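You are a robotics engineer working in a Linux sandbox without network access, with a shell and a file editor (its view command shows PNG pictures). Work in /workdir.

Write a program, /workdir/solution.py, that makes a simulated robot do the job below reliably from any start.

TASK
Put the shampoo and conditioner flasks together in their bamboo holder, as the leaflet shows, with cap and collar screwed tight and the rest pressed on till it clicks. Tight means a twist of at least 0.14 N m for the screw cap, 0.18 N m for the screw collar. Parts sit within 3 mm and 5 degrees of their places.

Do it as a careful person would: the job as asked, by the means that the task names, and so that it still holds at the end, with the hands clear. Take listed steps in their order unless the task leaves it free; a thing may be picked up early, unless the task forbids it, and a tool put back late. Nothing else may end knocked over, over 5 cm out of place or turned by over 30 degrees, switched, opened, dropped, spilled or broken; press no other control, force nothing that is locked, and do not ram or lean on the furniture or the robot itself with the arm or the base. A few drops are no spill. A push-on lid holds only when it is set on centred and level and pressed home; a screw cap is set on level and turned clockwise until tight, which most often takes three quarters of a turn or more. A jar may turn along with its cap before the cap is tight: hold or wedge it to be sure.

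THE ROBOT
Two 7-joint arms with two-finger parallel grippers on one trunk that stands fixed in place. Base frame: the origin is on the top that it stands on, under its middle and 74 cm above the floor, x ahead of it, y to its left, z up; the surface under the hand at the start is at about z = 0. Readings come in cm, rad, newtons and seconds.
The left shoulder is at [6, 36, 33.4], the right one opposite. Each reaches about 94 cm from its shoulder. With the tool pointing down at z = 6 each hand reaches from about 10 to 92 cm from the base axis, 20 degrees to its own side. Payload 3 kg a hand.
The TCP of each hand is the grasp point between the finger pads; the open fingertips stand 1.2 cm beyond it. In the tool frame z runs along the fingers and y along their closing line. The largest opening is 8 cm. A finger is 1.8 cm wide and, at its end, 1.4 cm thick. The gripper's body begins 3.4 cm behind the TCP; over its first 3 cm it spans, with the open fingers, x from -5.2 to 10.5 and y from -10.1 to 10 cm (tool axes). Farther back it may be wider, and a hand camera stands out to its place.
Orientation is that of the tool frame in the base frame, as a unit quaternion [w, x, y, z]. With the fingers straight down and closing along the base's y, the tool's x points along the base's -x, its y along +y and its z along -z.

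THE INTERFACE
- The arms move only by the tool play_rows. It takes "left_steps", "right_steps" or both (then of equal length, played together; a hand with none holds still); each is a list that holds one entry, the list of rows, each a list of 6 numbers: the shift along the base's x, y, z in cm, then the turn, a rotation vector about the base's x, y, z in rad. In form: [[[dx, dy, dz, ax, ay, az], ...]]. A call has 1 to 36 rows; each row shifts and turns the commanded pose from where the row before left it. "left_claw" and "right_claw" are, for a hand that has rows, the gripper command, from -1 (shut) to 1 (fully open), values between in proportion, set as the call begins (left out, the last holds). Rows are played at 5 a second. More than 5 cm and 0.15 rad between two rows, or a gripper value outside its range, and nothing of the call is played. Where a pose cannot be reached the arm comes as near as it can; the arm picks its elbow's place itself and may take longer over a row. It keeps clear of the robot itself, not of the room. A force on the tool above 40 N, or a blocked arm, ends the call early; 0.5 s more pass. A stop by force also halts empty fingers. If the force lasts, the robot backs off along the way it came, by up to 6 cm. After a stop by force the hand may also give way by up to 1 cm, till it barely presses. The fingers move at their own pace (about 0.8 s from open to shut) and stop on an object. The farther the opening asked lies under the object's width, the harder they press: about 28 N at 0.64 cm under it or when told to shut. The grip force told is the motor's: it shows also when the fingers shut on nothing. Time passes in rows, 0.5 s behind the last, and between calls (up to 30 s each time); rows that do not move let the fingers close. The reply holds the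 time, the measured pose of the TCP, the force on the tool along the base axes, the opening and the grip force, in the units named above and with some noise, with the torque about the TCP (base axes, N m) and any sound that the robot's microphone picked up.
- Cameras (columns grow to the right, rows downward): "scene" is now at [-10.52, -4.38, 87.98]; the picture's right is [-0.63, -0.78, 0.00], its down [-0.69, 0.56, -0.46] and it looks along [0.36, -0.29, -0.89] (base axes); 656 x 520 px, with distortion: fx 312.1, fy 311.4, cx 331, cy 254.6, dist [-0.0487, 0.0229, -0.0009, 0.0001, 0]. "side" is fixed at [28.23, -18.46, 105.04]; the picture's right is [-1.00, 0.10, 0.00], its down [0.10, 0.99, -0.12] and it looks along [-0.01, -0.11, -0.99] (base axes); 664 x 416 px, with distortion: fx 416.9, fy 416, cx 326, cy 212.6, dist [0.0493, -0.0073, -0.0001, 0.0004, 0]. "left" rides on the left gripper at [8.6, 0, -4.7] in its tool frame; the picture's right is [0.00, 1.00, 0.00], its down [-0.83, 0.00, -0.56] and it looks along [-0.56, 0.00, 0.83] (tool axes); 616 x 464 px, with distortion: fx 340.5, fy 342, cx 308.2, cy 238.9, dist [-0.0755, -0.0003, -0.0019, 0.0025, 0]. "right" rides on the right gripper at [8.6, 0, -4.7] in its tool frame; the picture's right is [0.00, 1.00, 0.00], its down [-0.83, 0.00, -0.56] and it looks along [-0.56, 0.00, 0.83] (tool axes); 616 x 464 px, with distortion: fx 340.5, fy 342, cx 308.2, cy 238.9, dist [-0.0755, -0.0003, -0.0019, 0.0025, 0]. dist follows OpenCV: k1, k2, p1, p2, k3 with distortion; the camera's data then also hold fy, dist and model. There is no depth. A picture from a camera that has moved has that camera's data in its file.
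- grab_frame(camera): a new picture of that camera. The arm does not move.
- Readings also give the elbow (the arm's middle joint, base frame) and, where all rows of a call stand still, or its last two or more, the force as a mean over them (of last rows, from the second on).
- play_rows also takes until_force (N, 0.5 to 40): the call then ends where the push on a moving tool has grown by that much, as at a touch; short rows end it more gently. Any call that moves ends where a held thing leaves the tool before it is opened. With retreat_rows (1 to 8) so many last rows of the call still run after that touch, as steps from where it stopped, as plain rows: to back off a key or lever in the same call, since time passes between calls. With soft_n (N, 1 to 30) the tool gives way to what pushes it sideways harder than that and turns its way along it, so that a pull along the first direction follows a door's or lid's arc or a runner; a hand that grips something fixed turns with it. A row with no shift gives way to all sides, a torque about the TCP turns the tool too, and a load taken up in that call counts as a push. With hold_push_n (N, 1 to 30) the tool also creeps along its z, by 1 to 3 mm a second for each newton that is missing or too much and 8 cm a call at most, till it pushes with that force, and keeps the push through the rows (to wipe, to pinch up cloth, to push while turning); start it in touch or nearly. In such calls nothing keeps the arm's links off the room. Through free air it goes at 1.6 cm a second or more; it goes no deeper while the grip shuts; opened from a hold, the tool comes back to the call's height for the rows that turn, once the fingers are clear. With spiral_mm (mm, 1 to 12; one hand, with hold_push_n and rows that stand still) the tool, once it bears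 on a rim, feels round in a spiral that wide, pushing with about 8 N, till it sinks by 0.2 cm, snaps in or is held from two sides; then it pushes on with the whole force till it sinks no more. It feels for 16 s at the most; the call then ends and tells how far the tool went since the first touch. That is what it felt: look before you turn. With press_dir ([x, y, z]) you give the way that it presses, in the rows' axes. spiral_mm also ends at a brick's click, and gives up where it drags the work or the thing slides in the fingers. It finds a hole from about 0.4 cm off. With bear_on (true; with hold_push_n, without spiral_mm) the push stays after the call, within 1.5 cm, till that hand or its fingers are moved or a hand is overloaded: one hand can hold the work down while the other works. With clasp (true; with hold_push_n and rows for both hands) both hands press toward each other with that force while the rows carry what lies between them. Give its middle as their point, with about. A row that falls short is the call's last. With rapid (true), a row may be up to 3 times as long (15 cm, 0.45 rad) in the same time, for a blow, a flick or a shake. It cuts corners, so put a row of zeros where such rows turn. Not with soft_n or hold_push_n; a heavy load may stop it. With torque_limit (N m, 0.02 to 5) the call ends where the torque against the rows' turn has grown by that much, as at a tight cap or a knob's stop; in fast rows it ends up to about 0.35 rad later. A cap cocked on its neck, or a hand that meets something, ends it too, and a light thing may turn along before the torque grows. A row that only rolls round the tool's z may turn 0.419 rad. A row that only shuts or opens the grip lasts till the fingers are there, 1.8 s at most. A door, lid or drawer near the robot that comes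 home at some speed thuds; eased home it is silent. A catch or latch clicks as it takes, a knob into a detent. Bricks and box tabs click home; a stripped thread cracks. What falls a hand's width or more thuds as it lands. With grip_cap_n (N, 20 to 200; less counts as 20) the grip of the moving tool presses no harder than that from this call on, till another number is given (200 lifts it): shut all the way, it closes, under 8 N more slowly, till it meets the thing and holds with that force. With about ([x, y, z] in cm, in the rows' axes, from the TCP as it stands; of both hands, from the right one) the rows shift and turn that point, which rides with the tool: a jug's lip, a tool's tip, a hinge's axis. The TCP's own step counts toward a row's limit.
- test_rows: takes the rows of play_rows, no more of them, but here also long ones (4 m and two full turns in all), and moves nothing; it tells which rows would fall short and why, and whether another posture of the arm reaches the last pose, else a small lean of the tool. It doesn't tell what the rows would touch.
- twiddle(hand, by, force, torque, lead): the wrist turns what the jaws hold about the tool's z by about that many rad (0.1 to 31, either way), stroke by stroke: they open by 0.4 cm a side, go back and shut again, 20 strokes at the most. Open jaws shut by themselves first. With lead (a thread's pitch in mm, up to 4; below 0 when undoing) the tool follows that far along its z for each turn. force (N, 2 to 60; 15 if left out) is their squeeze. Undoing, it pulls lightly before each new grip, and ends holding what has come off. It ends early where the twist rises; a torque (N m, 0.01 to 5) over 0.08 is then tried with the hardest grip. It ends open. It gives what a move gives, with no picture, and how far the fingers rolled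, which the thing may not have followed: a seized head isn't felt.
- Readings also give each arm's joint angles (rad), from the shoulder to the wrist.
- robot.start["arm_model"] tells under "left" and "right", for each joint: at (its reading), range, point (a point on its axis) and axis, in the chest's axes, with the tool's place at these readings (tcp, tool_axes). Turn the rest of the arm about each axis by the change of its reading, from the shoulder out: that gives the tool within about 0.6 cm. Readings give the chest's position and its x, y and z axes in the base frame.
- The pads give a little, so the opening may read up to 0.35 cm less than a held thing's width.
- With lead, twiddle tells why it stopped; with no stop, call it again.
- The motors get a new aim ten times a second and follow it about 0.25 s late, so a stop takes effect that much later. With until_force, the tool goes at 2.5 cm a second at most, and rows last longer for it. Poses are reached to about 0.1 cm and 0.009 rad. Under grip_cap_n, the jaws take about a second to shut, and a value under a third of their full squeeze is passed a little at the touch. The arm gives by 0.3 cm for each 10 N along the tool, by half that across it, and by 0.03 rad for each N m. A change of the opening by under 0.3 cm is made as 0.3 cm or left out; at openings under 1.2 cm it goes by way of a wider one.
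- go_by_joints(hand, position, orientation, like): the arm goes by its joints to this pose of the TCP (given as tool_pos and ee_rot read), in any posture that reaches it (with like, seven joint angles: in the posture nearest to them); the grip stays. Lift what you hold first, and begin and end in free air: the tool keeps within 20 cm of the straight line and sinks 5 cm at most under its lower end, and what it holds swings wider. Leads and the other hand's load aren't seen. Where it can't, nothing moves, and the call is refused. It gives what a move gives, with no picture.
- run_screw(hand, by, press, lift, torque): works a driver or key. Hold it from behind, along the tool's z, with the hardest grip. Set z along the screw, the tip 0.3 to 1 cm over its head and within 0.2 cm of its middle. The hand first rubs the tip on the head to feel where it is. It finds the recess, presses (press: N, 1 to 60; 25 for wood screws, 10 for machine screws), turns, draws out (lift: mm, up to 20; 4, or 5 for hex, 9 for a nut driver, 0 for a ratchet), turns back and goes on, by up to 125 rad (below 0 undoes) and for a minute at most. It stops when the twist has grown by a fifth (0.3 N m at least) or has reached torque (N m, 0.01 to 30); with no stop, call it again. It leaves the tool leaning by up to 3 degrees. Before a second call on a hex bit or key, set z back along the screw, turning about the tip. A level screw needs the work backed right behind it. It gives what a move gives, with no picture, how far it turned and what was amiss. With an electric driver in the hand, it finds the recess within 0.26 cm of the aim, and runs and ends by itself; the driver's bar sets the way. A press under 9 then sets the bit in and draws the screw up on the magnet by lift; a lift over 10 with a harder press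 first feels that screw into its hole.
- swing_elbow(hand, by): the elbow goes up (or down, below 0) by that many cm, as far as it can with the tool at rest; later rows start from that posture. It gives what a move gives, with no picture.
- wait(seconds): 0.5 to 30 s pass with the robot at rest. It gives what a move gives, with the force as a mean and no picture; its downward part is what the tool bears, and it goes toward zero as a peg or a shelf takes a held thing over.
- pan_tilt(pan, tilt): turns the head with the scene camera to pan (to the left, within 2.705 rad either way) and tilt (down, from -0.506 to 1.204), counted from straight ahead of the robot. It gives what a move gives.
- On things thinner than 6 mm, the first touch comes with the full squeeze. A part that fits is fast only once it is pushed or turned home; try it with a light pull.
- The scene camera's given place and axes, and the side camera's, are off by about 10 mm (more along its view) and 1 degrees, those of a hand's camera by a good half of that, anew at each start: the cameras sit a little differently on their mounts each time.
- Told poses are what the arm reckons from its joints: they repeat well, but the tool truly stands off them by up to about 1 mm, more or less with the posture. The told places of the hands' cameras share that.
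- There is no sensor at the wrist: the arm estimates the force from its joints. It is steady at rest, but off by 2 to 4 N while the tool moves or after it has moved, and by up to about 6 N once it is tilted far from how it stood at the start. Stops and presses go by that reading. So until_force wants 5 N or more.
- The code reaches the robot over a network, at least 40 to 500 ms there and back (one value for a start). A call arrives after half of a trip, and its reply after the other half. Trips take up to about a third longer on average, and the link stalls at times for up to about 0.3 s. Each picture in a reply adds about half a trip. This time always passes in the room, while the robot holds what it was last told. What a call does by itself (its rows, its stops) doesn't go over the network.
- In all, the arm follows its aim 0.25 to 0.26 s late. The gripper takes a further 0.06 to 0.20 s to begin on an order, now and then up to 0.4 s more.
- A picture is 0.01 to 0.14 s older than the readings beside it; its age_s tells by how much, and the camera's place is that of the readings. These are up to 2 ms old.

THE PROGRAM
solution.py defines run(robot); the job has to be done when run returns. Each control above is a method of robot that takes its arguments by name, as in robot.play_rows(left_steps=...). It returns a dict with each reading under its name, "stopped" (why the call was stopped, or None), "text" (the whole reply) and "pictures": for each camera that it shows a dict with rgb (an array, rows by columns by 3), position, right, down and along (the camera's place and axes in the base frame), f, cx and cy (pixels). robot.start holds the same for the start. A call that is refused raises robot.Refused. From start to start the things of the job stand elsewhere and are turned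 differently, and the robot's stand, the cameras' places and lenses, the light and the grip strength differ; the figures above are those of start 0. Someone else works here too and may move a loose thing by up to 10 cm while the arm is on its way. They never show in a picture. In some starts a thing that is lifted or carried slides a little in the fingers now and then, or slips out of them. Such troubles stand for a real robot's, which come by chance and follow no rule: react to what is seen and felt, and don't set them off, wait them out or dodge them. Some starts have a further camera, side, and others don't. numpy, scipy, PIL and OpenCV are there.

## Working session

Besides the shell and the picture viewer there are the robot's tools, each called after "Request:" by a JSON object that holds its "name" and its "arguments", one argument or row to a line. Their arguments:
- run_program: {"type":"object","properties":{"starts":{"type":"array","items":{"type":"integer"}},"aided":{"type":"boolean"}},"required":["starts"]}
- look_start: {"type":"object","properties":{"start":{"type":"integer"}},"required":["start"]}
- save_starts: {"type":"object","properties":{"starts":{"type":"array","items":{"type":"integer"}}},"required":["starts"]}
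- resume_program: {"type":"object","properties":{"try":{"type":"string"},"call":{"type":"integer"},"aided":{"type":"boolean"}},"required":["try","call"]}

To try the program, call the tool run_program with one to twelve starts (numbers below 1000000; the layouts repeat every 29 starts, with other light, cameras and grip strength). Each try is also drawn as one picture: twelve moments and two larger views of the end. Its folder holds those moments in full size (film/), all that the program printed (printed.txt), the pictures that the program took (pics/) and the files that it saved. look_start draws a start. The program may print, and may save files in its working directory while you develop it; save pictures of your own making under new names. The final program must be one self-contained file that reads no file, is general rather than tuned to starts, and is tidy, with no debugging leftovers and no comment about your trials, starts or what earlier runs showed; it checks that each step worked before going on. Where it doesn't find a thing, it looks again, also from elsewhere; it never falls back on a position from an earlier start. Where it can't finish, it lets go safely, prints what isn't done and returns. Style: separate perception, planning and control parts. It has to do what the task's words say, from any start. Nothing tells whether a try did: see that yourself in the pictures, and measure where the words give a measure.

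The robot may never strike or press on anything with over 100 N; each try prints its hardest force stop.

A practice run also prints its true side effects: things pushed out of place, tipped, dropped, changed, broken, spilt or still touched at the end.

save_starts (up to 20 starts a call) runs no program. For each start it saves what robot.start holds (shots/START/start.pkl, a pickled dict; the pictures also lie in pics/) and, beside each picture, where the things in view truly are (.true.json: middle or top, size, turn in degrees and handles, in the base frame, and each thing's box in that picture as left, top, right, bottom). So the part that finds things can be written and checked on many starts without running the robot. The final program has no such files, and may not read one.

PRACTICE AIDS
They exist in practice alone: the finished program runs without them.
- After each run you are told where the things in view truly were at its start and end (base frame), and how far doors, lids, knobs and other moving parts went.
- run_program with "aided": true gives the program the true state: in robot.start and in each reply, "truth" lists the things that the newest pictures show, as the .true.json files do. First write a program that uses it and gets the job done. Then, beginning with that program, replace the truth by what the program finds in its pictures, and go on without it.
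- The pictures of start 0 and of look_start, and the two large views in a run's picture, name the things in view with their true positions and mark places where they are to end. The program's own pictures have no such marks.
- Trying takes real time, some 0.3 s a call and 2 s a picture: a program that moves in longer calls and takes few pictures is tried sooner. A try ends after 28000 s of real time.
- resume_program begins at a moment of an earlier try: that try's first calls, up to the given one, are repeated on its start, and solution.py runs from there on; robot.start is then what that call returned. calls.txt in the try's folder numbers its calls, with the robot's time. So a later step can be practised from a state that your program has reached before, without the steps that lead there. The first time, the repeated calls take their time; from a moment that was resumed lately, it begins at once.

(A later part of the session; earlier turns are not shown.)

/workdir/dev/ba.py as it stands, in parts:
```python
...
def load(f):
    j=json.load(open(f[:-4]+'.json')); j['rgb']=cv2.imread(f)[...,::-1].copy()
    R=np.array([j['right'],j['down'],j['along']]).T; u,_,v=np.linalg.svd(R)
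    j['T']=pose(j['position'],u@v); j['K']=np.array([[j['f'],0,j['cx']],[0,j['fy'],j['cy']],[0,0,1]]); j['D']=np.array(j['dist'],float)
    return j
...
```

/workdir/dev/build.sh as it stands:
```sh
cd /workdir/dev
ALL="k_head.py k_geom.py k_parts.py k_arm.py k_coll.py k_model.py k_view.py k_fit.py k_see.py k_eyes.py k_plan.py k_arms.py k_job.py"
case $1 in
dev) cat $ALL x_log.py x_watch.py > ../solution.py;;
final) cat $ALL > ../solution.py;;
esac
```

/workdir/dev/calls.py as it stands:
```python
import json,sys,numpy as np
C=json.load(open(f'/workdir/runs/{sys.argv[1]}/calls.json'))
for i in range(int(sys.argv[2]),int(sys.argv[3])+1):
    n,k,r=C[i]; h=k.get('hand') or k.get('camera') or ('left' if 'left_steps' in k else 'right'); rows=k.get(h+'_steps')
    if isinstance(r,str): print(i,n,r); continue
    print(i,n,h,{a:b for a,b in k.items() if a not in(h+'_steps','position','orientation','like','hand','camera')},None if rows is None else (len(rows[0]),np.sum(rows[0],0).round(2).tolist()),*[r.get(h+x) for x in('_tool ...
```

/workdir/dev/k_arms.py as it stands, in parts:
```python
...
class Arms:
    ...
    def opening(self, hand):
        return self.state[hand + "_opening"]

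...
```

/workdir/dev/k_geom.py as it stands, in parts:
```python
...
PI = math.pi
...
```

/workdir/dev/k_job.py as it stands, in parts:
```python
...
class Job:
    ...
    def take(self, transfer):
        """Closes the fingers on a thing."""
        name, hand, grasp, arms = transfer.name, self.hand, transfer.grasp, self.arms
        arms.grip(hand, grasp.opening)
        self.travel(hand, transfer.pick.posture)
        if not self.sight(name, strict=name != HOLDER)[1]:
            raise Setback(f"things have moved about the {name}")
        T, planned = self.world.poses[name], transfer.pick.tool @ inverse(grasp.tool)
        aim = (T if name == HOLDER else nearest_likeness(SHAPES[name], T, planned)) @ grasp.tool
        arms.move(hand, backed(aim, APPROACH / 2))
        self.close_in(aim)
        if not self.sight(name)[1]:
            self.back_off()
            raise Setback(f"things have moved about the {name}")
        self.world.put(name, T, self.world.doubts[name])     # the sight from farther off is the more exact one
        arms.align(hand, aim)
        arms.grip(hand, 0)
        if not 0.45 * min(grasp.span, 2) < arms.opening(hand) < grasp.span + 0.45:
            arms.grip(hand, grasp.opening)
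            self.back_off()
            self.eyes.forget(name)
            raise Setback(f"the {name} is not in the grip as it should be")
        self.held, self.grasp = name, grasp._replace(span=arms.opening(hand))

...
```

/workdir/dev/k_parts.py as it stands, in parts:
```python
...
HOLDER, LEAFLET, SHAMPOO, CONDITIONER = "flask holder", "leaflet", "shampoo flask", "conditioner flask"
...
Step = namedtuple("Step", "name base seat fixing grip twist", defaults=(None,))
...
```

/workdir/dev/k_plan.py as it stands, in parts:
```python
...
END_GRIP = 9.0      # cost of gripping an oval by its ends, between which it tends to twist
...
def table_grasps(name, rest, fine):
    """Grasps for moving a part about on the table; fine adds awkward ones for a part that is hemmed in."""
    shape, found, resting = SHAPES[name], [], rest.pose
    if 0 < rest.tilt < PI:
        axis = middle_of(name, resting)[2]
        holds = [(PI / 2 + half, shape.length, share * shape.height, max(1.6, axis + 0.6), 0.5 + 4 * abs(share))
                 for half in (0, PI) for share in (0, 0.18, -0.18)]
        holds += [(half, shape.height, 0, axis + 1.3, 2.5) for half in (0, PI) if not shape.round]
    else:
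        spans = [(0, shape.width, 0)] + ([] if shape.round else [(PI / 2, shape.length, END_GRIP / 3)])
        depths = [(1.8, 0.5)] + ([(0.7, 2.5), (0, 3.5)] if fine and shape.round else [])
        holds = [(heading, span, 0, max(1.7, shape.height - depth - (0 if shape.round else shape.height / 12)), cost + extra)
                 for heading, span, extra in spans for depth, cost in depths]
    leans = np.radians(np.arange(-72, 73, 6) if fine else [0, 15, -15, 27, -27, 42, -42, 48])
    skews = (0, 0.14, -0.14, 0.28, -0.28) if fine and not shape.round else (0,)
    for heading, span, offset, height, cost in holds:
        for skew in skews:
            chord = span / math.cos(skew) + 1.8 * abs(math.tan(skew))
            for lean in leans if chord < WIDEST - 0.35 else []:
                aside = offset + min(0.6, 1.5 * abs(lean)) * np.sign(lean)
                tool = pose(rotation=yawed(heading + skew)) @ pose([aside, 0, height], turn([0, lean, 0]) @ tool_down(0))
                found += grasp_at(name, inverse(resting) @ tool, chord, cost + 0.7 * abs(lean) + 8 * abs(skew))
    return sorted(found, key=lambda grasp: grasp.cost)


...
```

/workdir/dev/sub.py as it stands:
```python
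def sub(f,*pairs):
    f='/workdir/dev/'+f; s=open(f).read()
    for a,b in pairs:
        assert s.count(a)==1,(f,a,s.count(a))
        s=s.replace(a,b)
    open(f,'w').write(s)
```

```bash
cd /workdir && cat dev/k_parts.py dev/k_arms.py
```

```text
# --------------------------------------------------------------------------
# The kit: shapes, and the leaflet's steps. A thing's origin is the middle of
# its foot, z runs up its axis and x along its longer side.
# --------------------------------------------------------------------------

WHITE, TEAL, PURPLE, ORANGE, YELLOW, BAMBOO, WOOD, SHADE = range(8)
OVAL_POWER = 2.5
MOVED = 1.5         # a thing this far off its place has been moved

Rest = namedtuple("Rest", "tilt least most pose")     # a part that leans by least to most settles in this pose


class Shape:
    """A round or oval body: rings (z, half length, half width, colour above) up its outside, and its bores."""

    def __init__(self, rings, top_bore=None, foot_bore=None, label_gap=0.0):
        self.rings = np.array(rings, float)
        self.top_bore, self.foot_bore, self.label_gap = top_bore, foot_bore, label_gap
        self.height = self.rings[-1, 0]
        self.length, self.width = 2 * self.rings[:, 1].max(), 2 * self.rings[:, 2].max()
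        self.round = self.length == self.width
        self.hull = np.vstack([ring_points(*ring[:3], np.arange(24) * PI / 12) for ring in self.rings])
        self.rests = self.find_rests()

    def find_rests(self):
        """The ways the body can stand or lie on the table, from upright to upside down."""
        z, a, b = self.rings[:, :3].T
        bulk = np.diff(z) * (a[1:] + a[:-1]) * (b[1:] + b[:-1])
        weight = bulk @ (z[1:] + z[:-1]) / 2 / bulk.sum()
        tilts = np.radians(np.arange(181))
        level = (np.outer(np.sin(tilts), b) + np.outer(np.cos(tilts), weight - z)).max(1)
        crests = [0] + [k for k in range(1, 180) if level[k] == level[max(0, k - 8):k + 9].max()] + [180]
        rests = []
        for first, last in zip(crests, crests[1:]):
            tilt = tilts[first + level[first:last + 1].argmin()]
            rests.append(Rest(tilt, tilts[first], tilts[last], self.grounded(turn([tilt, 0, 0]))))
        return rests

    def grounded(self, R):
        """The pose, turned by R, in which the body touches the table with its middle over the origin."""
        return pose([*(-R[:2, 2] * self.height / 2), -(self.hull @ R[2]).min()], R)

    def rest_for(self, T):
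        return next(rest for rest in self.rests if tilt_of(T) <= rest.most)


def ring_points(z, a, b, angles):
    """Points on a circle, or on an oval that is a little fuller than an ellipse."""
    power = 2 if a == b else OVAL_POWER
    c, s = np.cos(angles), np.sin(angles)
    scale = (np.abs(c) ** power + np.abs(s) ** power) ** (-1 / power)
    return np.c_[a * c * scale, b * s * scale, np.full(len(angles), z)]


def round_shape(colour, rings, top_bore=None, foot_bore=None):
    bores = [bore and (bore[0], bore[0], bore[1]) for bore in (top_bore, foot_bore)]
    return Shape([(z, radius, radius, colour) for z, radius in rings], *bores)


def flask_shape(colour, neck, bore):
    return Shape([(0, 2.93, 1.72, WHITE), (0.25, 3.13, 1.92, WHITE), (3.4, 3.2, 1.97, colour), (9.0, 3.32, 2.05, WHITE),
                  (12.75, 3.4, 2.1, WHITE), (12.75, 3.21, 1.91, WHITE), (13.3, 3.21, 1.91, WHITE),
                  (13.65, neck, neck, WHITE), (15.02, neck, neck, WHITE)], (bore, bore, 3.0), label_gap=0.55)


def top_shape(colour, a, b, height, seam, chamfer):
    return Shape([(0, a, b, colour), (seam - 0.04, a, b, SHADE), (seam + 0.04, a, b, colour), (height - 0.29, a, b, colour),
                  (height, a - chamfer, b - chamfer, colour)], foot_bore=(a - 0.16, b - 0.16, height - 0.4))


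HOLDER, LEAFLET, SHAMPOO, CONDITIONER = "flask holder", "leaflet", "shampoo flask", "conditioner flask"
HOLDER_SIZE = np.array([21.0, 9.0, 4.2])
LEAFLET_SIZE = (42.0, 29.7)
LEAFLET_SHEET = pose([0, -9.65, 0], turn([-0.47, 0, 0]))     # the sheet rises along z from its lower edge

SHAPES = {
    SHAMPOO: flask_shape(TEAL, 1.2, 0.98),
    CONDITIONER: flask_shape(PURPLE, 1.54, 1.33),
    "neck plug": round_shape(ORANGE, [(0, 0.87), (0.8, 0.87), (0.8, 1.125), (1.68, 1.125)], (0.835, 0.7)),
    "inner vial": round_shape(YELLOW, [(0, 1.28), (3.6, 1.28), (3.6, 1.53), (3.8, 1.53), (3.8, 1.26), (4.63, 1.26)],
                              (1.035, 4.4)),
    "screw cap": round_shape(TEAL, [(0, 1.47), (2.27, 1.47)], None, (1.25, 2.1)),
    "nozzle insert": round_shape(WHITE, [(0, 1.0), (0.62, 1.0), (0.62, 1.27), (0.8, 1.27), (0.8, 0.62), (1.8, 0.62),
                                         (1.94, 0.42)], (0.18, 1.0)),
    "screw collar": round_shape(PURPLE, [(0, 1.81), (1.7, 1.81)], (1.28, 0.2), (1.6, 1.51)),
    "oval compartment": Shape([(0, 3.4, 2.1, WHITE), (3.17, 3.4, 2.1, TEAL), (3.8, 3.4, 2.1, WHITE), (4.05, 3.4, 2.1, WHITE),
                               (4.05, 3.2, 1.9, WHITE), (5.0, 3.2, 1.9, WHITE), (5.16, 3.03, 1.73, WHITE),
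                               (5.16, 0.71, 0.71, WHITE), (5.42, 0.71, 0.71, WHITE)], (0.5, 0.5, 1.0), (3.3, 2.0, 3.8)),
    "tall flask top": top_shape(PURPLE, 3.39, 2.08, 6.43, 5.44, 0.39),
    "short flask top": top_shape(TEAL, 3.3, 2.02, 2.43, 1.34, 0.3),
}

# base and seat: where the part ends; grip: height of the TCP on it; twist: torque to screw it with
Step = namedtuple("Step", "name base seat fixing grip twist", defaults=(None,))
STEPS = [
    Step(SHAMPOO, HOLDER, (-5.2, 0.45, 1.3), "set", 12.2),
    Step(CONDITIONER, HOLDER, (5.2, 0.45, 1.3), "set", 12.2),
    Step("neck plug", SHAMPOO, (0, 0, 14.2), "press", 2.15),
    Step("inner vial", CONDITIONER, (0, 0, 11.5), "press", 5.15),
    Step("screw cap", SHAMPOO, (0, 0, 13.9), "screw", 2.0, 0.20),
    Step("nozzle insert", CONDITIONER, (0, 0, 15.6), "press", 2.1),
    Step("screw collar", CONDITIONER, (0, 0, 13.9), "screw", 1.6, 0.25),
    Step("oval compartment", SHAMPOO, (0, 0, 12.75), "press", 2.8),
    Step("tall flask top", CONDITIONER, (0, 0, 12.75), "press", 4.2),
    Step("short flask top", SHAMPOO, (0, 0, 16.8), "press", 1.7),
]


def step_of(name):
    return next(step for step in STEPS if step.name == name)


def likenesses(shape):
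    """The turns about its axis after which a part looks the same."""
    return [pose(rotation=yawed(a)) for a in (np.arange(24) * PI / 12 if shape.round else (0, PI))]


def nearest_likeness(shape, T, wanted):
    """Pose T of a part, turned about its axis to the likeness nearest to the wanted pose."""
    R = T[:3, :3].T @ wanted[:3, :3]
    angle = math.atan2(R[1, 0] - R[0, 1], R[0, 0] + R[1, 1])
    return T @ pose(rotation=yawed(angle if shape.round else PI * round(angle / PI)))


def middle_of(name, T):
    return apply(T, [0, 0, (SHAPES[name].height if name in SHAPES else HOLDER_SIZE[2]) / 2])


def apart(name, A, B):
    """How far a thing's points lie apart, roughly, between two of its poses."""
    A = nearest_likeness(SHAPES[name], A, B) if name in SHAPES else A
    return np.linalg.norm(middle_of(name, A) - middle_of(name, B)) + 3 * np.linalg.norm(pose_gap(A, B)[3:])


class World:
    """What is known of the things: their poses, how far off these may be, and which parts sit on which."""

    def __init__(self):
        self.poses, self.doubts, self.bases, self.lost, self.table_marks = {}, {}, {}, set(), []
        self.unsure = set()     # things that have been seen from one place only

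    def carried_by(self, name):
        """The parts that move along with a thing."""
        on_it = [part for part, base in self.bases.items() if base == name]
        return on_it + [upper for part in on_it for upper in self.carried_by(part)]

    def put(self, name, T, doubt=0.5):
        if name in self.poses:
            change = T @ inverse(self.poses[name])
            for part in self.carried_by(name):
                self.poses[part] = change @ self.poses[part]
        self.poses[name], self.doubts[name] = T, doubt
        self.lost.discard(name)
        self.table_marks.append(T[:2, 3])

    def fix(self, step):
        """Notes that a step's part now sits on its base."""
        self.poses[step.name], self.doubts[step.name] = self.seat(step), self.doubts[step.base]
        self.bases[step.name] = step.base

    def lose(self, name, near=None):
        """Notes that a thing is no longer where it was; near is a pose to search from."""
        self.lost.add(name)
        self.bases.pop(name, None)
        self.unsure.discard(name)
        if near is not None:
            self.poses[name] = pose(near[:3, 3] * [1, 1, 0])

    def missing(self, held=None):
        names = [HOLDER, LEAFLET] + [step.name for step in STEPS]
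        return [name for name in names if name != held and (name in self.lost or name not in self.poses)]

    def loose(self):
        """The steps whose parts lie at known places on the table."""
        return [step for step in STEPS if step.name in self.poses and step.name not in self.bases]

    def seat(self, step):
        return self.poses[step.base] @ pose(step.seat)

    def stack(self, step):
        """The things that a step's part is put into or over."""
        return [HOLDER] if step.base == HOLDER else [step.base] + self.carried_by(step.base)

    def free_height(self, step):
        """How far above its seat a part is clear of them."""
        tops = [2 * middle_of(name, self.poses[name])[2] - self.poses[name][2, 3]
                for name in self.stack(step) if name != step.name]
        return max(tops) - self.seat(step)[2, 3]


# --------------------------------------------------------------------------
# Control: single moves of the arms
# --------------------------------------------------------------------------

EMPTY = 0.4     # an opening under this holds nothing


class Setback(Exception):
    """Something did not go as planned; the step is worth another try."""


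class Blocked(Setback):
    """An arm did not get where it was sent."""


class Failure(Exception):
    """The job cannot be finished."""


def rows_between(A, B, stride):
    gap = pose_gap(A, B)
    count = max(1, math.ceil(max(np.linalg.norm(gap[:3]) / stride, np.linalg.norm(gap[3:]) / 0.14)))
    return [gap / count] * count


class Arms:
    def __init__(self, robot):
        self.robot, self.state = robot, robot.start
        self.latched = False    # whether the last sound was that of a part clicking home, not of one coming off

    def call(self, control, **arguments):
        reply = getattr(self.robot, control)(**arguments)
        if "left_tool_pos" in reply:
            self.state = reply
        for sound in re.findall("snap|click|pop", " ".join(re.findall("heard:.*", reply.get("text", "")))):
            self.latched = sound != "pop"
        return reply

    def joints(self, hand):
        return np.array(self.state[hand + "_joint angles"], float)

    def both(self):
        return {hand: self.joints(hand) for hand in HANDS}

    def tool(self, hand):
        w, x, y, z = self.state[hand + "_ee_rot"]
        return pose(self.state[hand + "_tool_pos"], Rotation.from_quat([x, y, z, w]).as_matrix())

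    def opening(self, hand):
        return self.state[hand + "_opening"]

    def picture(self, camera):
        return self.call("grab_frame", camera=camera)["pictures"][camera]

    def play(self, hand, rows, **options):
        """Plays rows; tells why they were stopped, or None."""
        return self.call("play_rows", **{hand + "_steps": [np.array(rows, float).tolist()]}, **options)["stopped"]

    def line(self, hand, target, stride=3.0, rest=0, **options):
        """Moves the tool straight to a pose; tells why it was stopped, or None."""
        rows = rows_between(self.tool(hand), target, stride) + [np.zeros(6)] * rest
        for first in range(0, len(rows), 36):
            stopped = self.play(hand, rows[first:first + 36], **options)
            if stopped:
                return stopped
        return None

    def move(self, hand, target, stride=3.0, **options):
        """A straight move through free air that has to arrive."""
        self.expect(hand, target, self.line(hand, target, stride, **options))

    def expect(self, hand, target, stopped):
        gap = pose_gap(self.tool(hand), target)
        if np.linalg.norm(gap[:3]) > 0.6 or np.linalg.norm(gap[3:]) > 0.06:
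            raise Blocked(f"the {hand} hand fell short ({stopped})")

    def align(self, hand, target):
        """A straight move, corrected until the tool stands exactly at the pose."""
        for _ in range(3):
            stopped = self.line(hand, target, 1.5, rest=1)
            gap = pose_gap(self.tool(hand), target)
            if stopped or (np.linalg.norm(gap[:2]) < 0.035 and abs(gap[2]) < 0.2 and np.linalg.norm(gap[3:]) < 0.008):
                break
        self.expect(hand, target, stopped)

    def grip(self, hand, opening):
        self.play(hand, [np.zeros(6)], **{hand + "_claw": min(opening, WIDEST) / 4 - 1})

    def push_down(self, hand, force, rows=5, **options):
        self.play(hand, np.zeros((rows, 6)), hold_push_n=force, press_dir=[0, 0, -1], **options)

    def swing(self, hand, joints, splits=3):
        """Goes to a posture by the joints, in shorter legs if the robot finds no way in one."""
        T = tool_at(hand, joints)
        x, y, z, w = Rotation.from_matrix(T[:3, :3]).as_quat().tolist()
        try:
            stopped = self.call("go_by_joints", hand=hand, position=T[:3, 3].tolist(), orientation=[w, x, y, z],
                                like=joints.tolist())["stopped"]
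        except self.robot.Refused as refusal:
            if not splits:
                raise Blocked(f"the {hand} arm has no way ({refusal})") from None
            self.swing(hand, (self.joints(hand) + joints) / 2, splits - 1)
            self.swing(hand, joints, splits - 1)
            return
        if stopped:
            raise Blocked(f"the {hand} arm was stopped ({stopped})")

    def glide(self, hand, joints):
        """Goes to a posture as swing does, but slowly, for carrying things."""
        way = np.linspace(self.joints(hand), joints, 101)
        tools = link_frames(hand, way)[:, 8]
        effort = np.linalg.norm(np.diff(tools[:, :3, 3], axis=0), axis=1) / 1.8 + np.abs(way[1] - way[0]).max() / 0.15
        marks = np.searchsorted(np.cumsum(effort), np.arange(1, effort.sum()))
        marks = [*(marks + 1), 100]
        for first in range(0, len(marks), 10):
            leg = marks[first:first + 10]
            poses = [self.tool(hand), *tools[leg]]
            stopped = self.play(hand, [row for a, b in zip(poses, poses[1:]) for row in rows_between(a, b, 4)][:36])
            if stopped and self.opening(hand) < EMPTY:
                return
            if stopped or np.abs(self.joints(hand) - way[leg[-1]]).max() > (0.15 if leg[-1] == 100 else 0.35):
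                self.swing(hand, way[leg[-1]])

    def raise_both(self, height):
        rows = [[[0, 0, height / 4, 0, 0, 0]] * 4]
        self.call("play_rows", left_steps=rows, right_steps=rows)
```

```bash
cd /workdir && cat dev/x_log.py | head -80; cat dev/x_watch.py | head -120; ls runs | tail -30; sed -n 1,40p runs/019_start128/log.txt
```

```text
import pickle,time,traceback
LAST={'n':0}; VIEWS=[]
def _dump(o,f):
    import json
    def enc(x):
        if isinstance(x,np.ndarray): return int(x.sum()) if x.ndim==3 else x.round(4).tolist()
        if isinstance(x,np.generic): return x.item()
        return str(x)
    json.dump(o,open(f,'w'),default=enc)
def _brief(r,h):
    extra=[l for l in r['text'].split('\n') if not l.startswith(('left','right','chest','head ','head,','t:','stopped','truth','stops so far'))]
    return f"t={r['t']} p={r[h+'_tool_pos']} F={r[h+'_ft_force']} o={r[h+'_opening']} {re.sub(r' .(left|right) hand.: the force on the tool changed.*',' TOUCH',r['stopped'] or '')[:150]} {str(extra)[:200] if extra else ''}"
class Logged:
    def __init__(s,robot): s.r=robot; s.start=robot.start; s.Refused=robot.Refused; s.log=[('start',{},robot.start)]
    def __getattr__(s,name):
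        def f(**k):
            LAST['n']+=1
            try: r=getattr(s.r,name)(**k)
            except s.Refused as e:
                s.log.append((name,k,str(e))); print(f"  #{LAST['n']} {name} REFUSED {e}"); raise
            s.log.append((name,k,{a:b for a,b in r.items() if a not in('pictures','truth')})); LAST['reply']=r
            h=k.get('hand') or ('left' if 'left_steps' in k else 'right')
            opts={a:b for a,b in k.items() if a in('until_force','hold_push_n','spiral_mm','by')}
            if 'left_tool_pos' in r and (opts or r['stopped'] or 'heard' in r['text'] or 'short' in r['text'].split('truth')[0]): print(f"  #{LAST['n']} {name} {h} {opts} {_brief(r,h)}")
            return r
        return f
def _trace(cls,names):
    for n in names:
        def wrap(f,n=n):
            def g(self,*a,**k):
                d=''
                if a and isinstance(a[0],Transfer): d=f"{a[0].name} {a[0].hand} cost {a[0].cost:.1f} lean {math.degrees(math.acos(min(1,-a[0].pick.tool[2,2]))):.0f} at {a[0].pick.tool[:3,3].round(1)} spot {None if a[0].spot is None else a[0].spot[:3,3].round(1)}"
                elif a and isinstance(a[0],Step): d=a[0].name
                LAST['job']=self; print(f"#{LAST['n']} t={self.arms.state['t']} {n} {d}")
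                return f(self,*a,**k)
            return g
        setattr(cls,n,wrap(getattr(cls,n)))
_trace(Job,'survey calibrate carry_out put_down fit confirm press_again screw_again withdraw look_at'.split())
_run=run
_Z={'shampoo flask':8.9,'conditioner flask':8.9,'inner vial':15.1,'neck plug':16.4,'screw cap':16.4,'nozzle insert':17.9,'screw collar':16.0,'oval compartment':16.8,'tall flask top':17.3,'short flask top':19.3}
def _check(robot):
    T={}
    for c in ('scene','left','right'):
        t=robot.grab_frame(camera=c).get('truth') or []; T.update({a['name']:a for a in (t['things'] if isinstance(t,dict) else t)})
    bad=[]
    for s in STEPS if T else []:
        root=s
        while root.base!=HOLDER: root=step_of(root.base)
        if s.name not in T or root.name not in T: bad.append(s.name+' unseen'); continue
        a,b=T[s.name],T[root.name]; d=np.array(a['centre'])-[*b['centre'][:2],_Z[s.name]]; y=0 if SHAPES[s.name].round else (a['yaw']-b['yaw']+90)%180-90
        if np.linalg.norm(d)>.18 or a['tilt']>2 or abs(y)>3.5: bad.append(f"{s.name} {d.round(2)} tilt {a['tilt']} yaw {y}")
    return 'CHECK '+('; '.join(bad) if bad else 'ok' if T else 'unaided')
def run(robot):
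    if getattr(robot,'offline',False) is True: return _logged(robot)
    import io; text=io.StringIO()
    with contextlib.redirect_stdout(text): _logged(robot)
    open('log.txt','w').write(text.getvalue()); lines=text.getvalue().split('\n')
    print('\n'.join(l[:110] for l in lines if l and not l.startswith(('#','  #','   v','   mount','   CAL')))[-900:])
    print('BAD',sum(' BAD' in l for l in lines),'LOST',sum(' LOST ' in l for l in lines),'REFUSED',sum('REFUSED' in l for l in lines),'again',[l.split(' ',2)[2] for l in lines if '_again' in l and 'vial' not in l],_check(robot))
def _logged(robot):
    L=Logged(robot); t0=time.process_time()
    try: _run(L)
    except Exception: traceback.print_exc(file=__import__('sys').stdout)
    finally:
        print('cpu',round(time.process_time()-t0),'robot time',LAST['job'].arms.state['t'],'views',len(VIEWS),'calls',LAST['n'],'MB',__import__('resource').getrusage(0).ru_maxrss//1024)
        if getattr(robot,'offline',False) is not True:
            _dump([(n,k,r if isinstance(r,str) else {a:b for a,b in r.items() if a not in('pictures','truth','text','arm_model')}) for n,k,r in L.log],'calls.json')
            _dump(VIEWS,'views.json')


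# dev only: records the views, and prints how perception compares with the truth where a run is aided
def _err(view,name,T):
    t=view.rec['truth'].get(name)
    if t is None: return '' if not view.rec['truth'] else 'NOT IN TRUTH'
    if name==LEAFLET: return f"err {(T[:2,3]-t['centre'][:2]).round(1)} yaw {math.degrees(heading_of(T))-t['yaw']:.1f}"
    d=middle_of(name,T)-t['centre']; a=math.degrees(tilt_of(T))-t['tilt']
    y=(math.degrees(heading_of(T))-t['yaw']+90)%180-90 if name==HOLDER or not SHAPES[name].round else 0
    return f"err {d.round(2)} tilt {a:.0f} yaw {y:.0f}"+(' BAD' if np.linalg.norm(d)>(.45 if view.camera in LAST['job'].eyes.mounts else 4) or abs(a)>12 else '')
def _watch():
    E=dict(Eyes.__dict__)
    def view(s,camera,picture,joints,tool,opening):
        v=E['view'](s,camera,picture,joints,tool,opening); t=LAST['reply'].get('truth') or []; t=t['things'] if isinstance(t,dict) else t; w=s.world
        v.rec=dict(camera=camera,picture=picture,joints=joints,opening=opening,tool=tool,truth={a['name']:a for a in t},poses=dict(w.poses),doubts=dict(w.doubts),lost=list(w.lost),bases=dict(w.bases),
                   held=LAST['job'].held,asked=[],call=LAST['n'],mount=s.mounts.get(camera),cast=np.median(s.casts[camera],0) if s.casts[camera] else np.zeros(3),vouched=list(s.vouched))
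        v.n=len(VIEWS); VIEWS.append(v.rec); return v
    def discover(s,v,names):
        found=E['discover'](s,v,names)
        if names: v.rec['asked'].append(('discover',list(names)))
        for n in found: print(f'   v{v.n} found {n} {middle_of(n,s.world.poses[n]).round(1)} tilt {math.degrees(tilt_of(s.world.poses[n])):.0f}',_err(v,n,s.world.poses[n]))
        return found
    def review(s,v,subject=None,held=None,strict=False):
        v.rec['asked'].append(('review',subject,strict)); before=dict(s.world.poses); d0=s.world.doubts[LEAFLET]
        moved=E['review'](s,v,subject,held,strict)
        for n in moved: print(f'   v{v.n} {"LOST" if n in s.world.lost else "MOVED"} {n} by {pose_gap(before[n],s.world.poses[n]).round(1)}',_err(v,n,s.world.poses[n]))
        if subject and subject not in moved: print(f'   v{v.n} sight {subject} by {pose_gap(before[subject],s.world.poses[subject])[[0,1,5]].round(2)}',_err(v,subject,s.world.poses[subject]))
        if s.world.doubts[LEAFLET]<d0: print(f'   v{v.n} leaflet refined',_err(v,LEAFLET,s.world.poses[LEAFLET]))
        return moved
    def calibrate(s,views):
        if views: views[-1].rec['asked'].append(('calibrate',[v.n for v in views]))
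        good=E['calibrate'](s,views)
        if good: print('   mount',views[0].camera,pose_gap(np.eye(4),s.mounts[views[0].camera]).round(3),'holder',_err(views[0],HOLDER,s.world.poses[HOLDER]))
        else: print('   CALIBRATION FAILED',len(views))
        return good
    def locate_held(s,v,name):
        v.rec['asked'].append(('held',name)); T=E['locate_held'](s,v,name); R=v.tool[:3,:3].T
        print(f'   v{v.n} held {name}','NOT SEEN' if T is None else f'by {(R@(middle_of(name,T)-middle_of(name,s.world.poses[name]))).round(2)} {np.degrees(R@pose_gap(s.world.poses[name],T)[3:]).round(0)} '+_err(v,name,T))
        return T
    def rise_on_seat(s,v,step):
        v.rec['asked'].append(('rise',step.name)); z=E['rise_on_seat'](s,v,step); t=v.rec['truth'].get(step.name)
        print(f'   v{v.n} rise {step.name}',z if z is None else round(z,2),'' if t is None else f"true {t['foot_top_z']} tilt {t['tilt']} {_err(v,step.name,s.world.poses[step.name])}")
        return z
    for f in (view,discover,review,calibrate,locate_held,rise_on_seat): setattr(Eyes,f.__name__,f)
_watch()
017_start102
017_start103
017_start105
017_start11
017_start15
017_start22
018_start102
018_start116
018_start117
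018_start118
018_start119
018_start120
018_start121
018_start123
018_start124
018_start125
018_start126
018_start22
019_start128
019_start129
019_start130
019_start133
019_start135
019_start136
019_start137
019_start139
019_start140
019_start141
019_start142
019_start143
#0 t=0.0 survey 
   v0 found leaflet [55.1 -1.7  2.1] tilt 0 err [-0.6 -0.2] yaw 0.2
   v1 found flask holder [ 31.1 -14.4   2.1] tilt 0 err [-0.67 -0.26  0.  ] tilt 0 yaw -0
#6 t=11.8 calibrate 
#6 t=11.8 look_at 
   v2 found shampoo flask [ 47.3 -23.9   7.5] tilt 0 err [-0.16 -0.15 -0.09] tilt 0 yaw -2
   v2 found conditioner flask [ 42.6 -30.3   7.5] tilt 0 err [-0.18 -0.35 -0.09] tilt 0 yaw 3
   v2 found tall flask top [ 22.3 -46.3   2.1] tilt 90 err [-0.16  0.01 -0.02] tilt -0 yaw 1
   v2 found oval compartment [  8.5 -12.6   2.1] tilt 90 err [ 0.05 -0.07  0.  ] tilt -0 yaw -1
   v2 found short flask top [19.2  4.6  1.2] tilt 0 err [-0.01 -0.19  0.02] tilt 0 yaw -1
   v2 found inner vial [ 50.  -17.2   2.3] tilt 0 err [-0.26 -0.01 -0.08] tilt 0 yaw 0
   v2 found screw collar [ 31.9 -49.8   0.8] tilt 0 err [-0.18 -0.03 -0.05] tilt 0 yaw 0
   v2 found screw cap [ 36.2 -26.4   1.1] tilt 0 err [-0.14 -0.16 -0.06] tilt 0 yaw 0
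   v2 found neck plug [ 32.4 -33.2   0.8] tilt 0 err [-0.17  0.14 -0.06] tilt 0 yaw 0
   v2 found nozzle insert [ 26.9 -38.7   1. ] tilt 0 err [-0.18 -0.32 -0.03] tilt 0 yaw 0
#8 t=14.7 look_at 
#10 t=25.3 look_at 
#12 t=31.9 look_at 
   v2 leaflet refined err [-0.  0.] yaw 0.1
   mount left [ 0.226 -0.077 -0.169  0.001 -0.001 -0.002] holder err [0.03 0.01 0.  ] tilt 0 yaw -0
#14 t=34.9 look_at 
#16 t=42.3 look_at 
#19 t=49.5 carry_out shampoo flask left cost 2.4 lean 20 at [ 47.6 -23.7  12.2] spot None
   v8 sight shampoo flask by [ 0.1  -0.12  0.02] err [ 0.16 -0.09 -0.09] tilt 0 yaw -0
  #25 play_rows left {'until_force': 14.0} t=65.9 p=[47.6, -23.74, 12.17] F=[-1.8, -1.2, 1.6] o=5.69  
   v9 sight shampoo flask by [-0.08  0.11  0.  ] err [ 0.08  0.01 -0.09] tilt 0 yaw 0
#29 t=72.2 fit shampoo flask
   v10 sight flask holder by [-0.01 -0.02 -0.  ] err [ 0.01 -0.02  0.  ] tilt 0 yaw -0
   v10 held shampoo flask by [ 0.13 -0.03 -0.19] [ 0. -0.  0.] err [0.11 0.02 0.02] tilt 0 yaw -0
   v11 sight flask holder by [-0.02 -0.01  0.  ] err [-0.01 -0.03  0.  ] tilt 0 yaw 0
   v11 held shampoo flask by [ 0.01  0.01 -0.01] [-0. -0.  0.] err [0.06 0.05 0.04] tilt 0 yaw -0
  #40 play_rows left {'until_force': 7.0} t=91.7 p=[34.84, -10.11, 13.45] F=[0.2, -0.8, 0.5] o=4.17 stopped in row 15 TOUCH 
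#42 t=94.5 confirm shampoo flask
   v12 rise shampoo flask 0.08 true [1.3, 16.4] tilt 0 err [ 0.06  0.01 -0.09] tilt 0 yaw -0
#43 t=94.5 carry_out conditioner flask left cost 1.1 lean 20 at [ 42.8 -30.   12.2] spot None
   v13 sight conditioner flask by [-0.01  0.11  0.01] err [-0.    0.01 -0.09] tilt 0 yaw 0
  #48 play_rows left {'until_force': 14.0} t=104.0 p=[42.84, -29.81, 12.16] F=[-1.7, 0.0, 1.4] o=5.69  
   v14 sight conditioner flask by [-0.02 -0.02 -0.  ] err [-0.03 -0.02 -0.09] tilt 0 yaw 0
  #50 play_rows left {'until_force': 14.0} t=105.7 p=[42.76, -29.95, 12.18] F=[-1.2, -0.1, 2.0] o=5.69  
#53 t=110.2 fit conditioner flask
```

```bash
cd /workdir && cat > dev/t_grip.py <<'E'
import json,glob,re,sys,collections
import numpy as np
rows=collections.defaultdict(list)
for d in sorted(sum([glob.glob(f'/workdir/runs/{r}_*') for r in sys.argv[1:]],[])):
    try: C=json.load(open(d+'/calls.json')); L=open(d+'/log.txt').read().split('\n')
    except Exception as e: continue
    for l in L:
        m=re.match(r'#(\d+) t=\S+ carry_out (.*) (left|right) cost (\S+) lean (\d+) at .* spot (.*)',l)
        if not m: continue
        n,name,h=int(m[1]),m[2],m[3]
        pre=None
        for i in range(n+1,min(len(C),n+45)):
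            c,k,r=C[i]
            if c=='play_rows' and h+'_claw' in k and isinstance(r,dict):
                if k[h+'_claw']>-1: 
                    if pre is not None: break
                    pre=(k[h+'_claw']+1)*4
                else:
                    nxt=C[i+1][2] if i+1<len(C) else {}
                    rows[name].append((round(pre,2),r[h+'_opening'],nxt.get(h+'_opening') if isinstance(nxt,dict) else None,round(float(np.linalg.norm(r[h+'_ft_force']))),bool(r['stopped']),int(m[5]),d[-12:].split('_start')[-1],i)); break
for name,R in rows.items():
    g=collections.defaultdict(list)
    for r in R: g[r[0]].append(r)
    for pre,rs in sorted(g.items()):
        o=np.array([r[1] for r in rs]); med=np.median(o)
        odd=[r[1:] for r in rs if abs(r[1]-med)>.15 or r[3]>12 or r[4] or (r[2] is not None and abs(r[2]-r[1])>.15)]
        print(name,'asked',pre,'n',len(rs),'med',round(med,2),'odd',odd)
E
python3 dev/t_grip.py 017 018 019
```

```text
screw collar asked 5.12 n 47 med 3.59 odd []
oval compartment asked 5.7 n 12 med 4.24 odd []
oval compartment asked 6.92 n 2 med 3.44 odd [(5.3, 5.3, 3, False, 15, '128', 282), (1.59, 1.61, 5, True, 0, '136', 290)]
oval compartment asked 8.0 n 37 med 6.76 odd []
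short flask top asked 5.54 n 28 med 4.17 odd [(4.61, 5.6, 2, False, 27, '139', 437)]
short flask top asked 8.0 n 5 med 6.76 odd []
shampoo flask asked 5.7 n 27 med 4.2 odd []
shampoo flask asked 8.0 n 1 med 6.71 odd []
conditioner flask asked 5.7 n 27 med 4.19 odd []
conditioner flask asked 8.0 n 5 med 6.5 odd [(6.73, 6.73, 2, False, 41, '126', 173), (6.79, 6.8, 2, False, 15, '143', 67)]
neck plug asked 3.75 n 37 med 2.21 odd []
inner vial asked 4.56 n 31 med 2.39 odd [(2.9, 2.9, 2, False, 36, '117', 110), (2.55, 2.55, 1, False, 15, '119', 270), (2.94, 2.94, 3, False, 27, '121', 161), (2.59, 2.59, 3, False, 15, '125', 117), (2.93, 2.93, 4, False, 27, '139', 142)]
inner vial asked 6.31 n 1 med 4.64 odd []
screw cap asked 4.44 n 35 med 2.92 odd []
nozzle insert asked 4.04 n 36 med 1.15 odd [(2.31, 2.31, 4, False, 15, '102', 245), (2.3, 2.3, 1, False, 15, '116', 326), (2.3, 2.3, 4, False, 48, '116', 393), (2.32, 1.16, 3, False, 0, '118', 246), (2.3, 2.3, 2, False, 27, '123', 173), (2.3, 2.3, 2, False, 27, '123', 173), (2.32, 2.32, 2, False, 0, '124', 291), (2.3, 2.3, 2, False, 27, '125', 218), (2.32, 2.32, 2, False, 27, '126', 408), (2.31, 1.12, 1, False, 0, '129', 212), (2.31, 2.31, 2, False, 27, '133', 184), (2.34, 2.34, 2, False, 15, '133', 206), (2.31, 1.14, 2, False, 0, '136', 178), (2.32, 2.32, 2, False, 27, '140', 205), (2.32, 2.32, 2, False, 27, '140', 205)]
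tall flask top asked 5.66 n 17 med 4.24 odd []
tall flask top asked 7.93 n 5 med 4.44 odd [(6.4, 6.4, 2, False, 48, '128', 357)]
tall flask top asked 8.0 n 34 med 6.75 odd []
flask holder asked 5.7 n 1 med 4.33 odd []
```

```bash
cd /workdir && cat > /tmp/nz.py <<'E'
import json,glob,re,sys
import numpy as np
for d in sorted(sum([glob.glob(f'/workdir/runs/{r}_*') for r in ('017','018','019')],[])):
    try: C=json.load(open(d+'/calls.json')); L=open(d+'/log.txt').read().split('\n')
    except Exception as e: continue
    out=[]
    for l in L:
        m=re.match(r'#(\d+) t=\S+ carry_out (nozzle insert) (left|right) cost (\S+) lean (\d+) at .* spot (.*)',l)
        if not m or m[6]!='None': continue
        n,h=int(m[1]),m[3]
        for i in range(n+1,min(len(C),n+45)):
            c,k,r=C[i]
            if c=='play_rows' and k.get(h+'_claw')==-1:
                print(d[-12:],i,h,r[h+'_tool_pos'],r[h+'_opening'],C[i+1][2][h+'_opening'], C[i+1][2]['stopped'] and C[i+1][2]['stopped'][:60]); break
E
python3 /tmp/nz.py; python3 dev/calls.py 019_start129 208 216
```

```text
018_start102 268 left [33.99, -4.03, 2.16] 1.12 1.12 None
018_start116 375 left [29.84, -4.0, 2.14] 1.1 1.1 None
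018_start116 418 left [43.11, -15.19, 2.17] 1.13 1.13 None
018_start117 242 left [47.5, -22.63, 2.09] 1.12 1.12 None
018_start118 246 right [15.39, 6.21, 2.06] 2.32 1.16 None
018_start119 384 right [19.97, -4.54, 2.24] 1.15 1.15 None
018_start120 258 left [22.96, 5.98, 2.18] 1.14 1.14 None
018_start121 266 right [65.57, -38.01, 2.21] 1.13 1.13 None
018_start123 200 left [24.01, -1.89, 2.2] 1.15 1.15 None
018_start124 291 right [37.99, 12.12, 2.02] 2.32 2.32 None
018_start125 247 left [27.99, -1.89, 2.12] 1.15 1.15 None
018_start126 436 left [24.05, -2.02, 2.23] 1.14 1.14 None
/018_start22 196 right [4.14, 16.93, 2.15] 1.15 1.15 None
019_start128 184 left [27.02, -38.52, 2.31] 1.13 1.17 None
019_start129 212 right [33.96, 5.59, 2.02] 2.31 1.12 stopped in row 2 (right hand): the force on the tool passed 
019_start130 165 left [18.74, -22.99, 2.28] 1.15 1.15 None
019_start133 228 left [30.14, -2.32, 2.24] 1.15 1.15 None
019_start135 147 left [26.59, -31.14, 2.16] 1.15 1.15 None
019_start136 178 right [27.53, 6.51, 2.06] 2.31 1.14 None
019_start137 226 right [31.45, -8.18, 2.2] 1.15 1.15 None
019_start139 227 right [51.51, -33.12, 2.1] 1.1 1.1 None
019_start140 229 left [50.03, -17.97, 2.19] 1.14 1.14 None
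019_start142 161 left [24.12, -33.62, 2.16] 1.14 1.14 None
019_start143 278 right [43.92, 14.34, 2.16] 1.13 1.13 None
208 grab_frame right {} None None None None None 
209 play_rows right {} (2, [0.1, -0.05, -4.52, -0.0, -0.0, -0.0]) [33.99, 5.49, 6.59] [0.6, 0.9, 0.2] 4.06 [0.829, 0.377, 0.131, 2.382, -0.124, 0.386, -0.271] 
210 play_rows right {'until_force': 14.0} (9, [-0.04, 0.05, -4.49, -0.0, -0.0, -0.0]) [33.96, 5.59, 2.0] [-0.5, -0.3, 0.8] 4.06 [0.862, 0.504, 0.093, 2.346, -0.166, 0.302, -0.234] 
211 grab_frame right {} None None None None None 
212 play_rows right {'right_claw': -1.0} (1, [0.0, 0.0, 0.0, 0.0, 0.0, 0.0]) [33.96, 5.59, 2.02] [-0.5, -0.3, 0.7] 2.31 [0.862, 0.504, 0.093, 2.346, -0.166, 0.3, -0.234] 
213 play_rows right {} (2, [0.0, 0.0, 0.8, 0.0, 0.0, 0.0]) [33.99, 5.62, 2.28] [-1.0, -0.8, 3.6] 1.12 [0.862, 0.497, 0.093, 2.346, -0.166, 0.305, -0.234] stopped in row 2 (right hand): the force on the tool passed its limit at 40 N (the reading
214 play_rows right {} (3, [-0.04, -0.02, 4.74, -0.0, 0.0, -0.0]) [33.99, 5.52, 6.92] [-0.7, 0.5, -0.2] 1.12 [0.829, 0.37, 0.133, 2.381, -0.134, 0.401, -0.26] 
215 play_rows right {} (10, [0.25, 0.22, 13.91, -0.0, -0.0, -0.0]) [34.17, 5.77, 20.81] [0.1, 0.6, 2.4] 1.12 [0.787, 0.052, 0.192, 2.354, -0.031, 0.742, -0.332] 
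216 play_rows right {} (2, [-0.23, -0.25, 2.08, 0.01, 0.01, 0.0]) [33.99, 5.53, 22.86] [0.6, 0.6, -0.3] 1.12 [0.782, 0.005, 0.195, 2.351, 0.0, 0.792, -0.358] 
```

```bash
cd /workdir/dev && python3 - <<'E'
from sub import sub
sub('k_parts.py',('Step("nozzle insert", CONDITIONER, (0, 0, 15.6), "press", 2.1)','Step("nozzle insert", CONDITIONER, (0, 0, 15.6), "press", 2.25)'))
sub('k_job.py',('if not 0.45 * min(grasp.span, 2) < arms.opening(hand)','if not 0.38 * grasp.span < arms.opening(hand)'))
sub('k_plan.py',('holds += [(half, shape.height, 0, axis + 1.3, 2.5) for half in (0, PI) if not shape.round]',
 'lengthwise = END_GRIP if shape.top_bore else 2.5      # a spout makes a poor hold for a finger\n        holds += [(half, shape.height, 0, axis + 1.3, lengthwise) for half in (0, PI) if not shape.round]'))
E
cd /workdir && bash dev/build.sh dev && cat dev/fakeall.sh && time python3 dev/fake.py 0 | tail -5
```

```text
export OMP_NUM_THREADS=1; cd /workdir
(python3 dev/fake.py $(seq 0 2 28) > /tmp/f1.txt 2>&1 &  python3 dev/fake.py $(seq 1 2 27) > /tmp/f2.txt 2>&1; wait)
cat /tmp/f1.txt /tmp/f2.txt | grep -v -E "^   |^  #|^#|^Both" | cut -c1-150 | uniq -c | awk '{if ($2=="=====") printf "\n%s:", $3; else {if ($1==1) $1=""; printf " %s;", $0}}'; echo
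#428 t=756.6 confirm short flask top
   on seat short flask top [-0.   -0.01 -0.7 ] 0 0 0
#429 t=756.6 withdraw 
Both flasks are put together in their holder.
cpu 34 robot time 760.5 views 0 calls 430 MB 97
real	0m34.700s
user	0m34.854s
sys	0m0.044s
```

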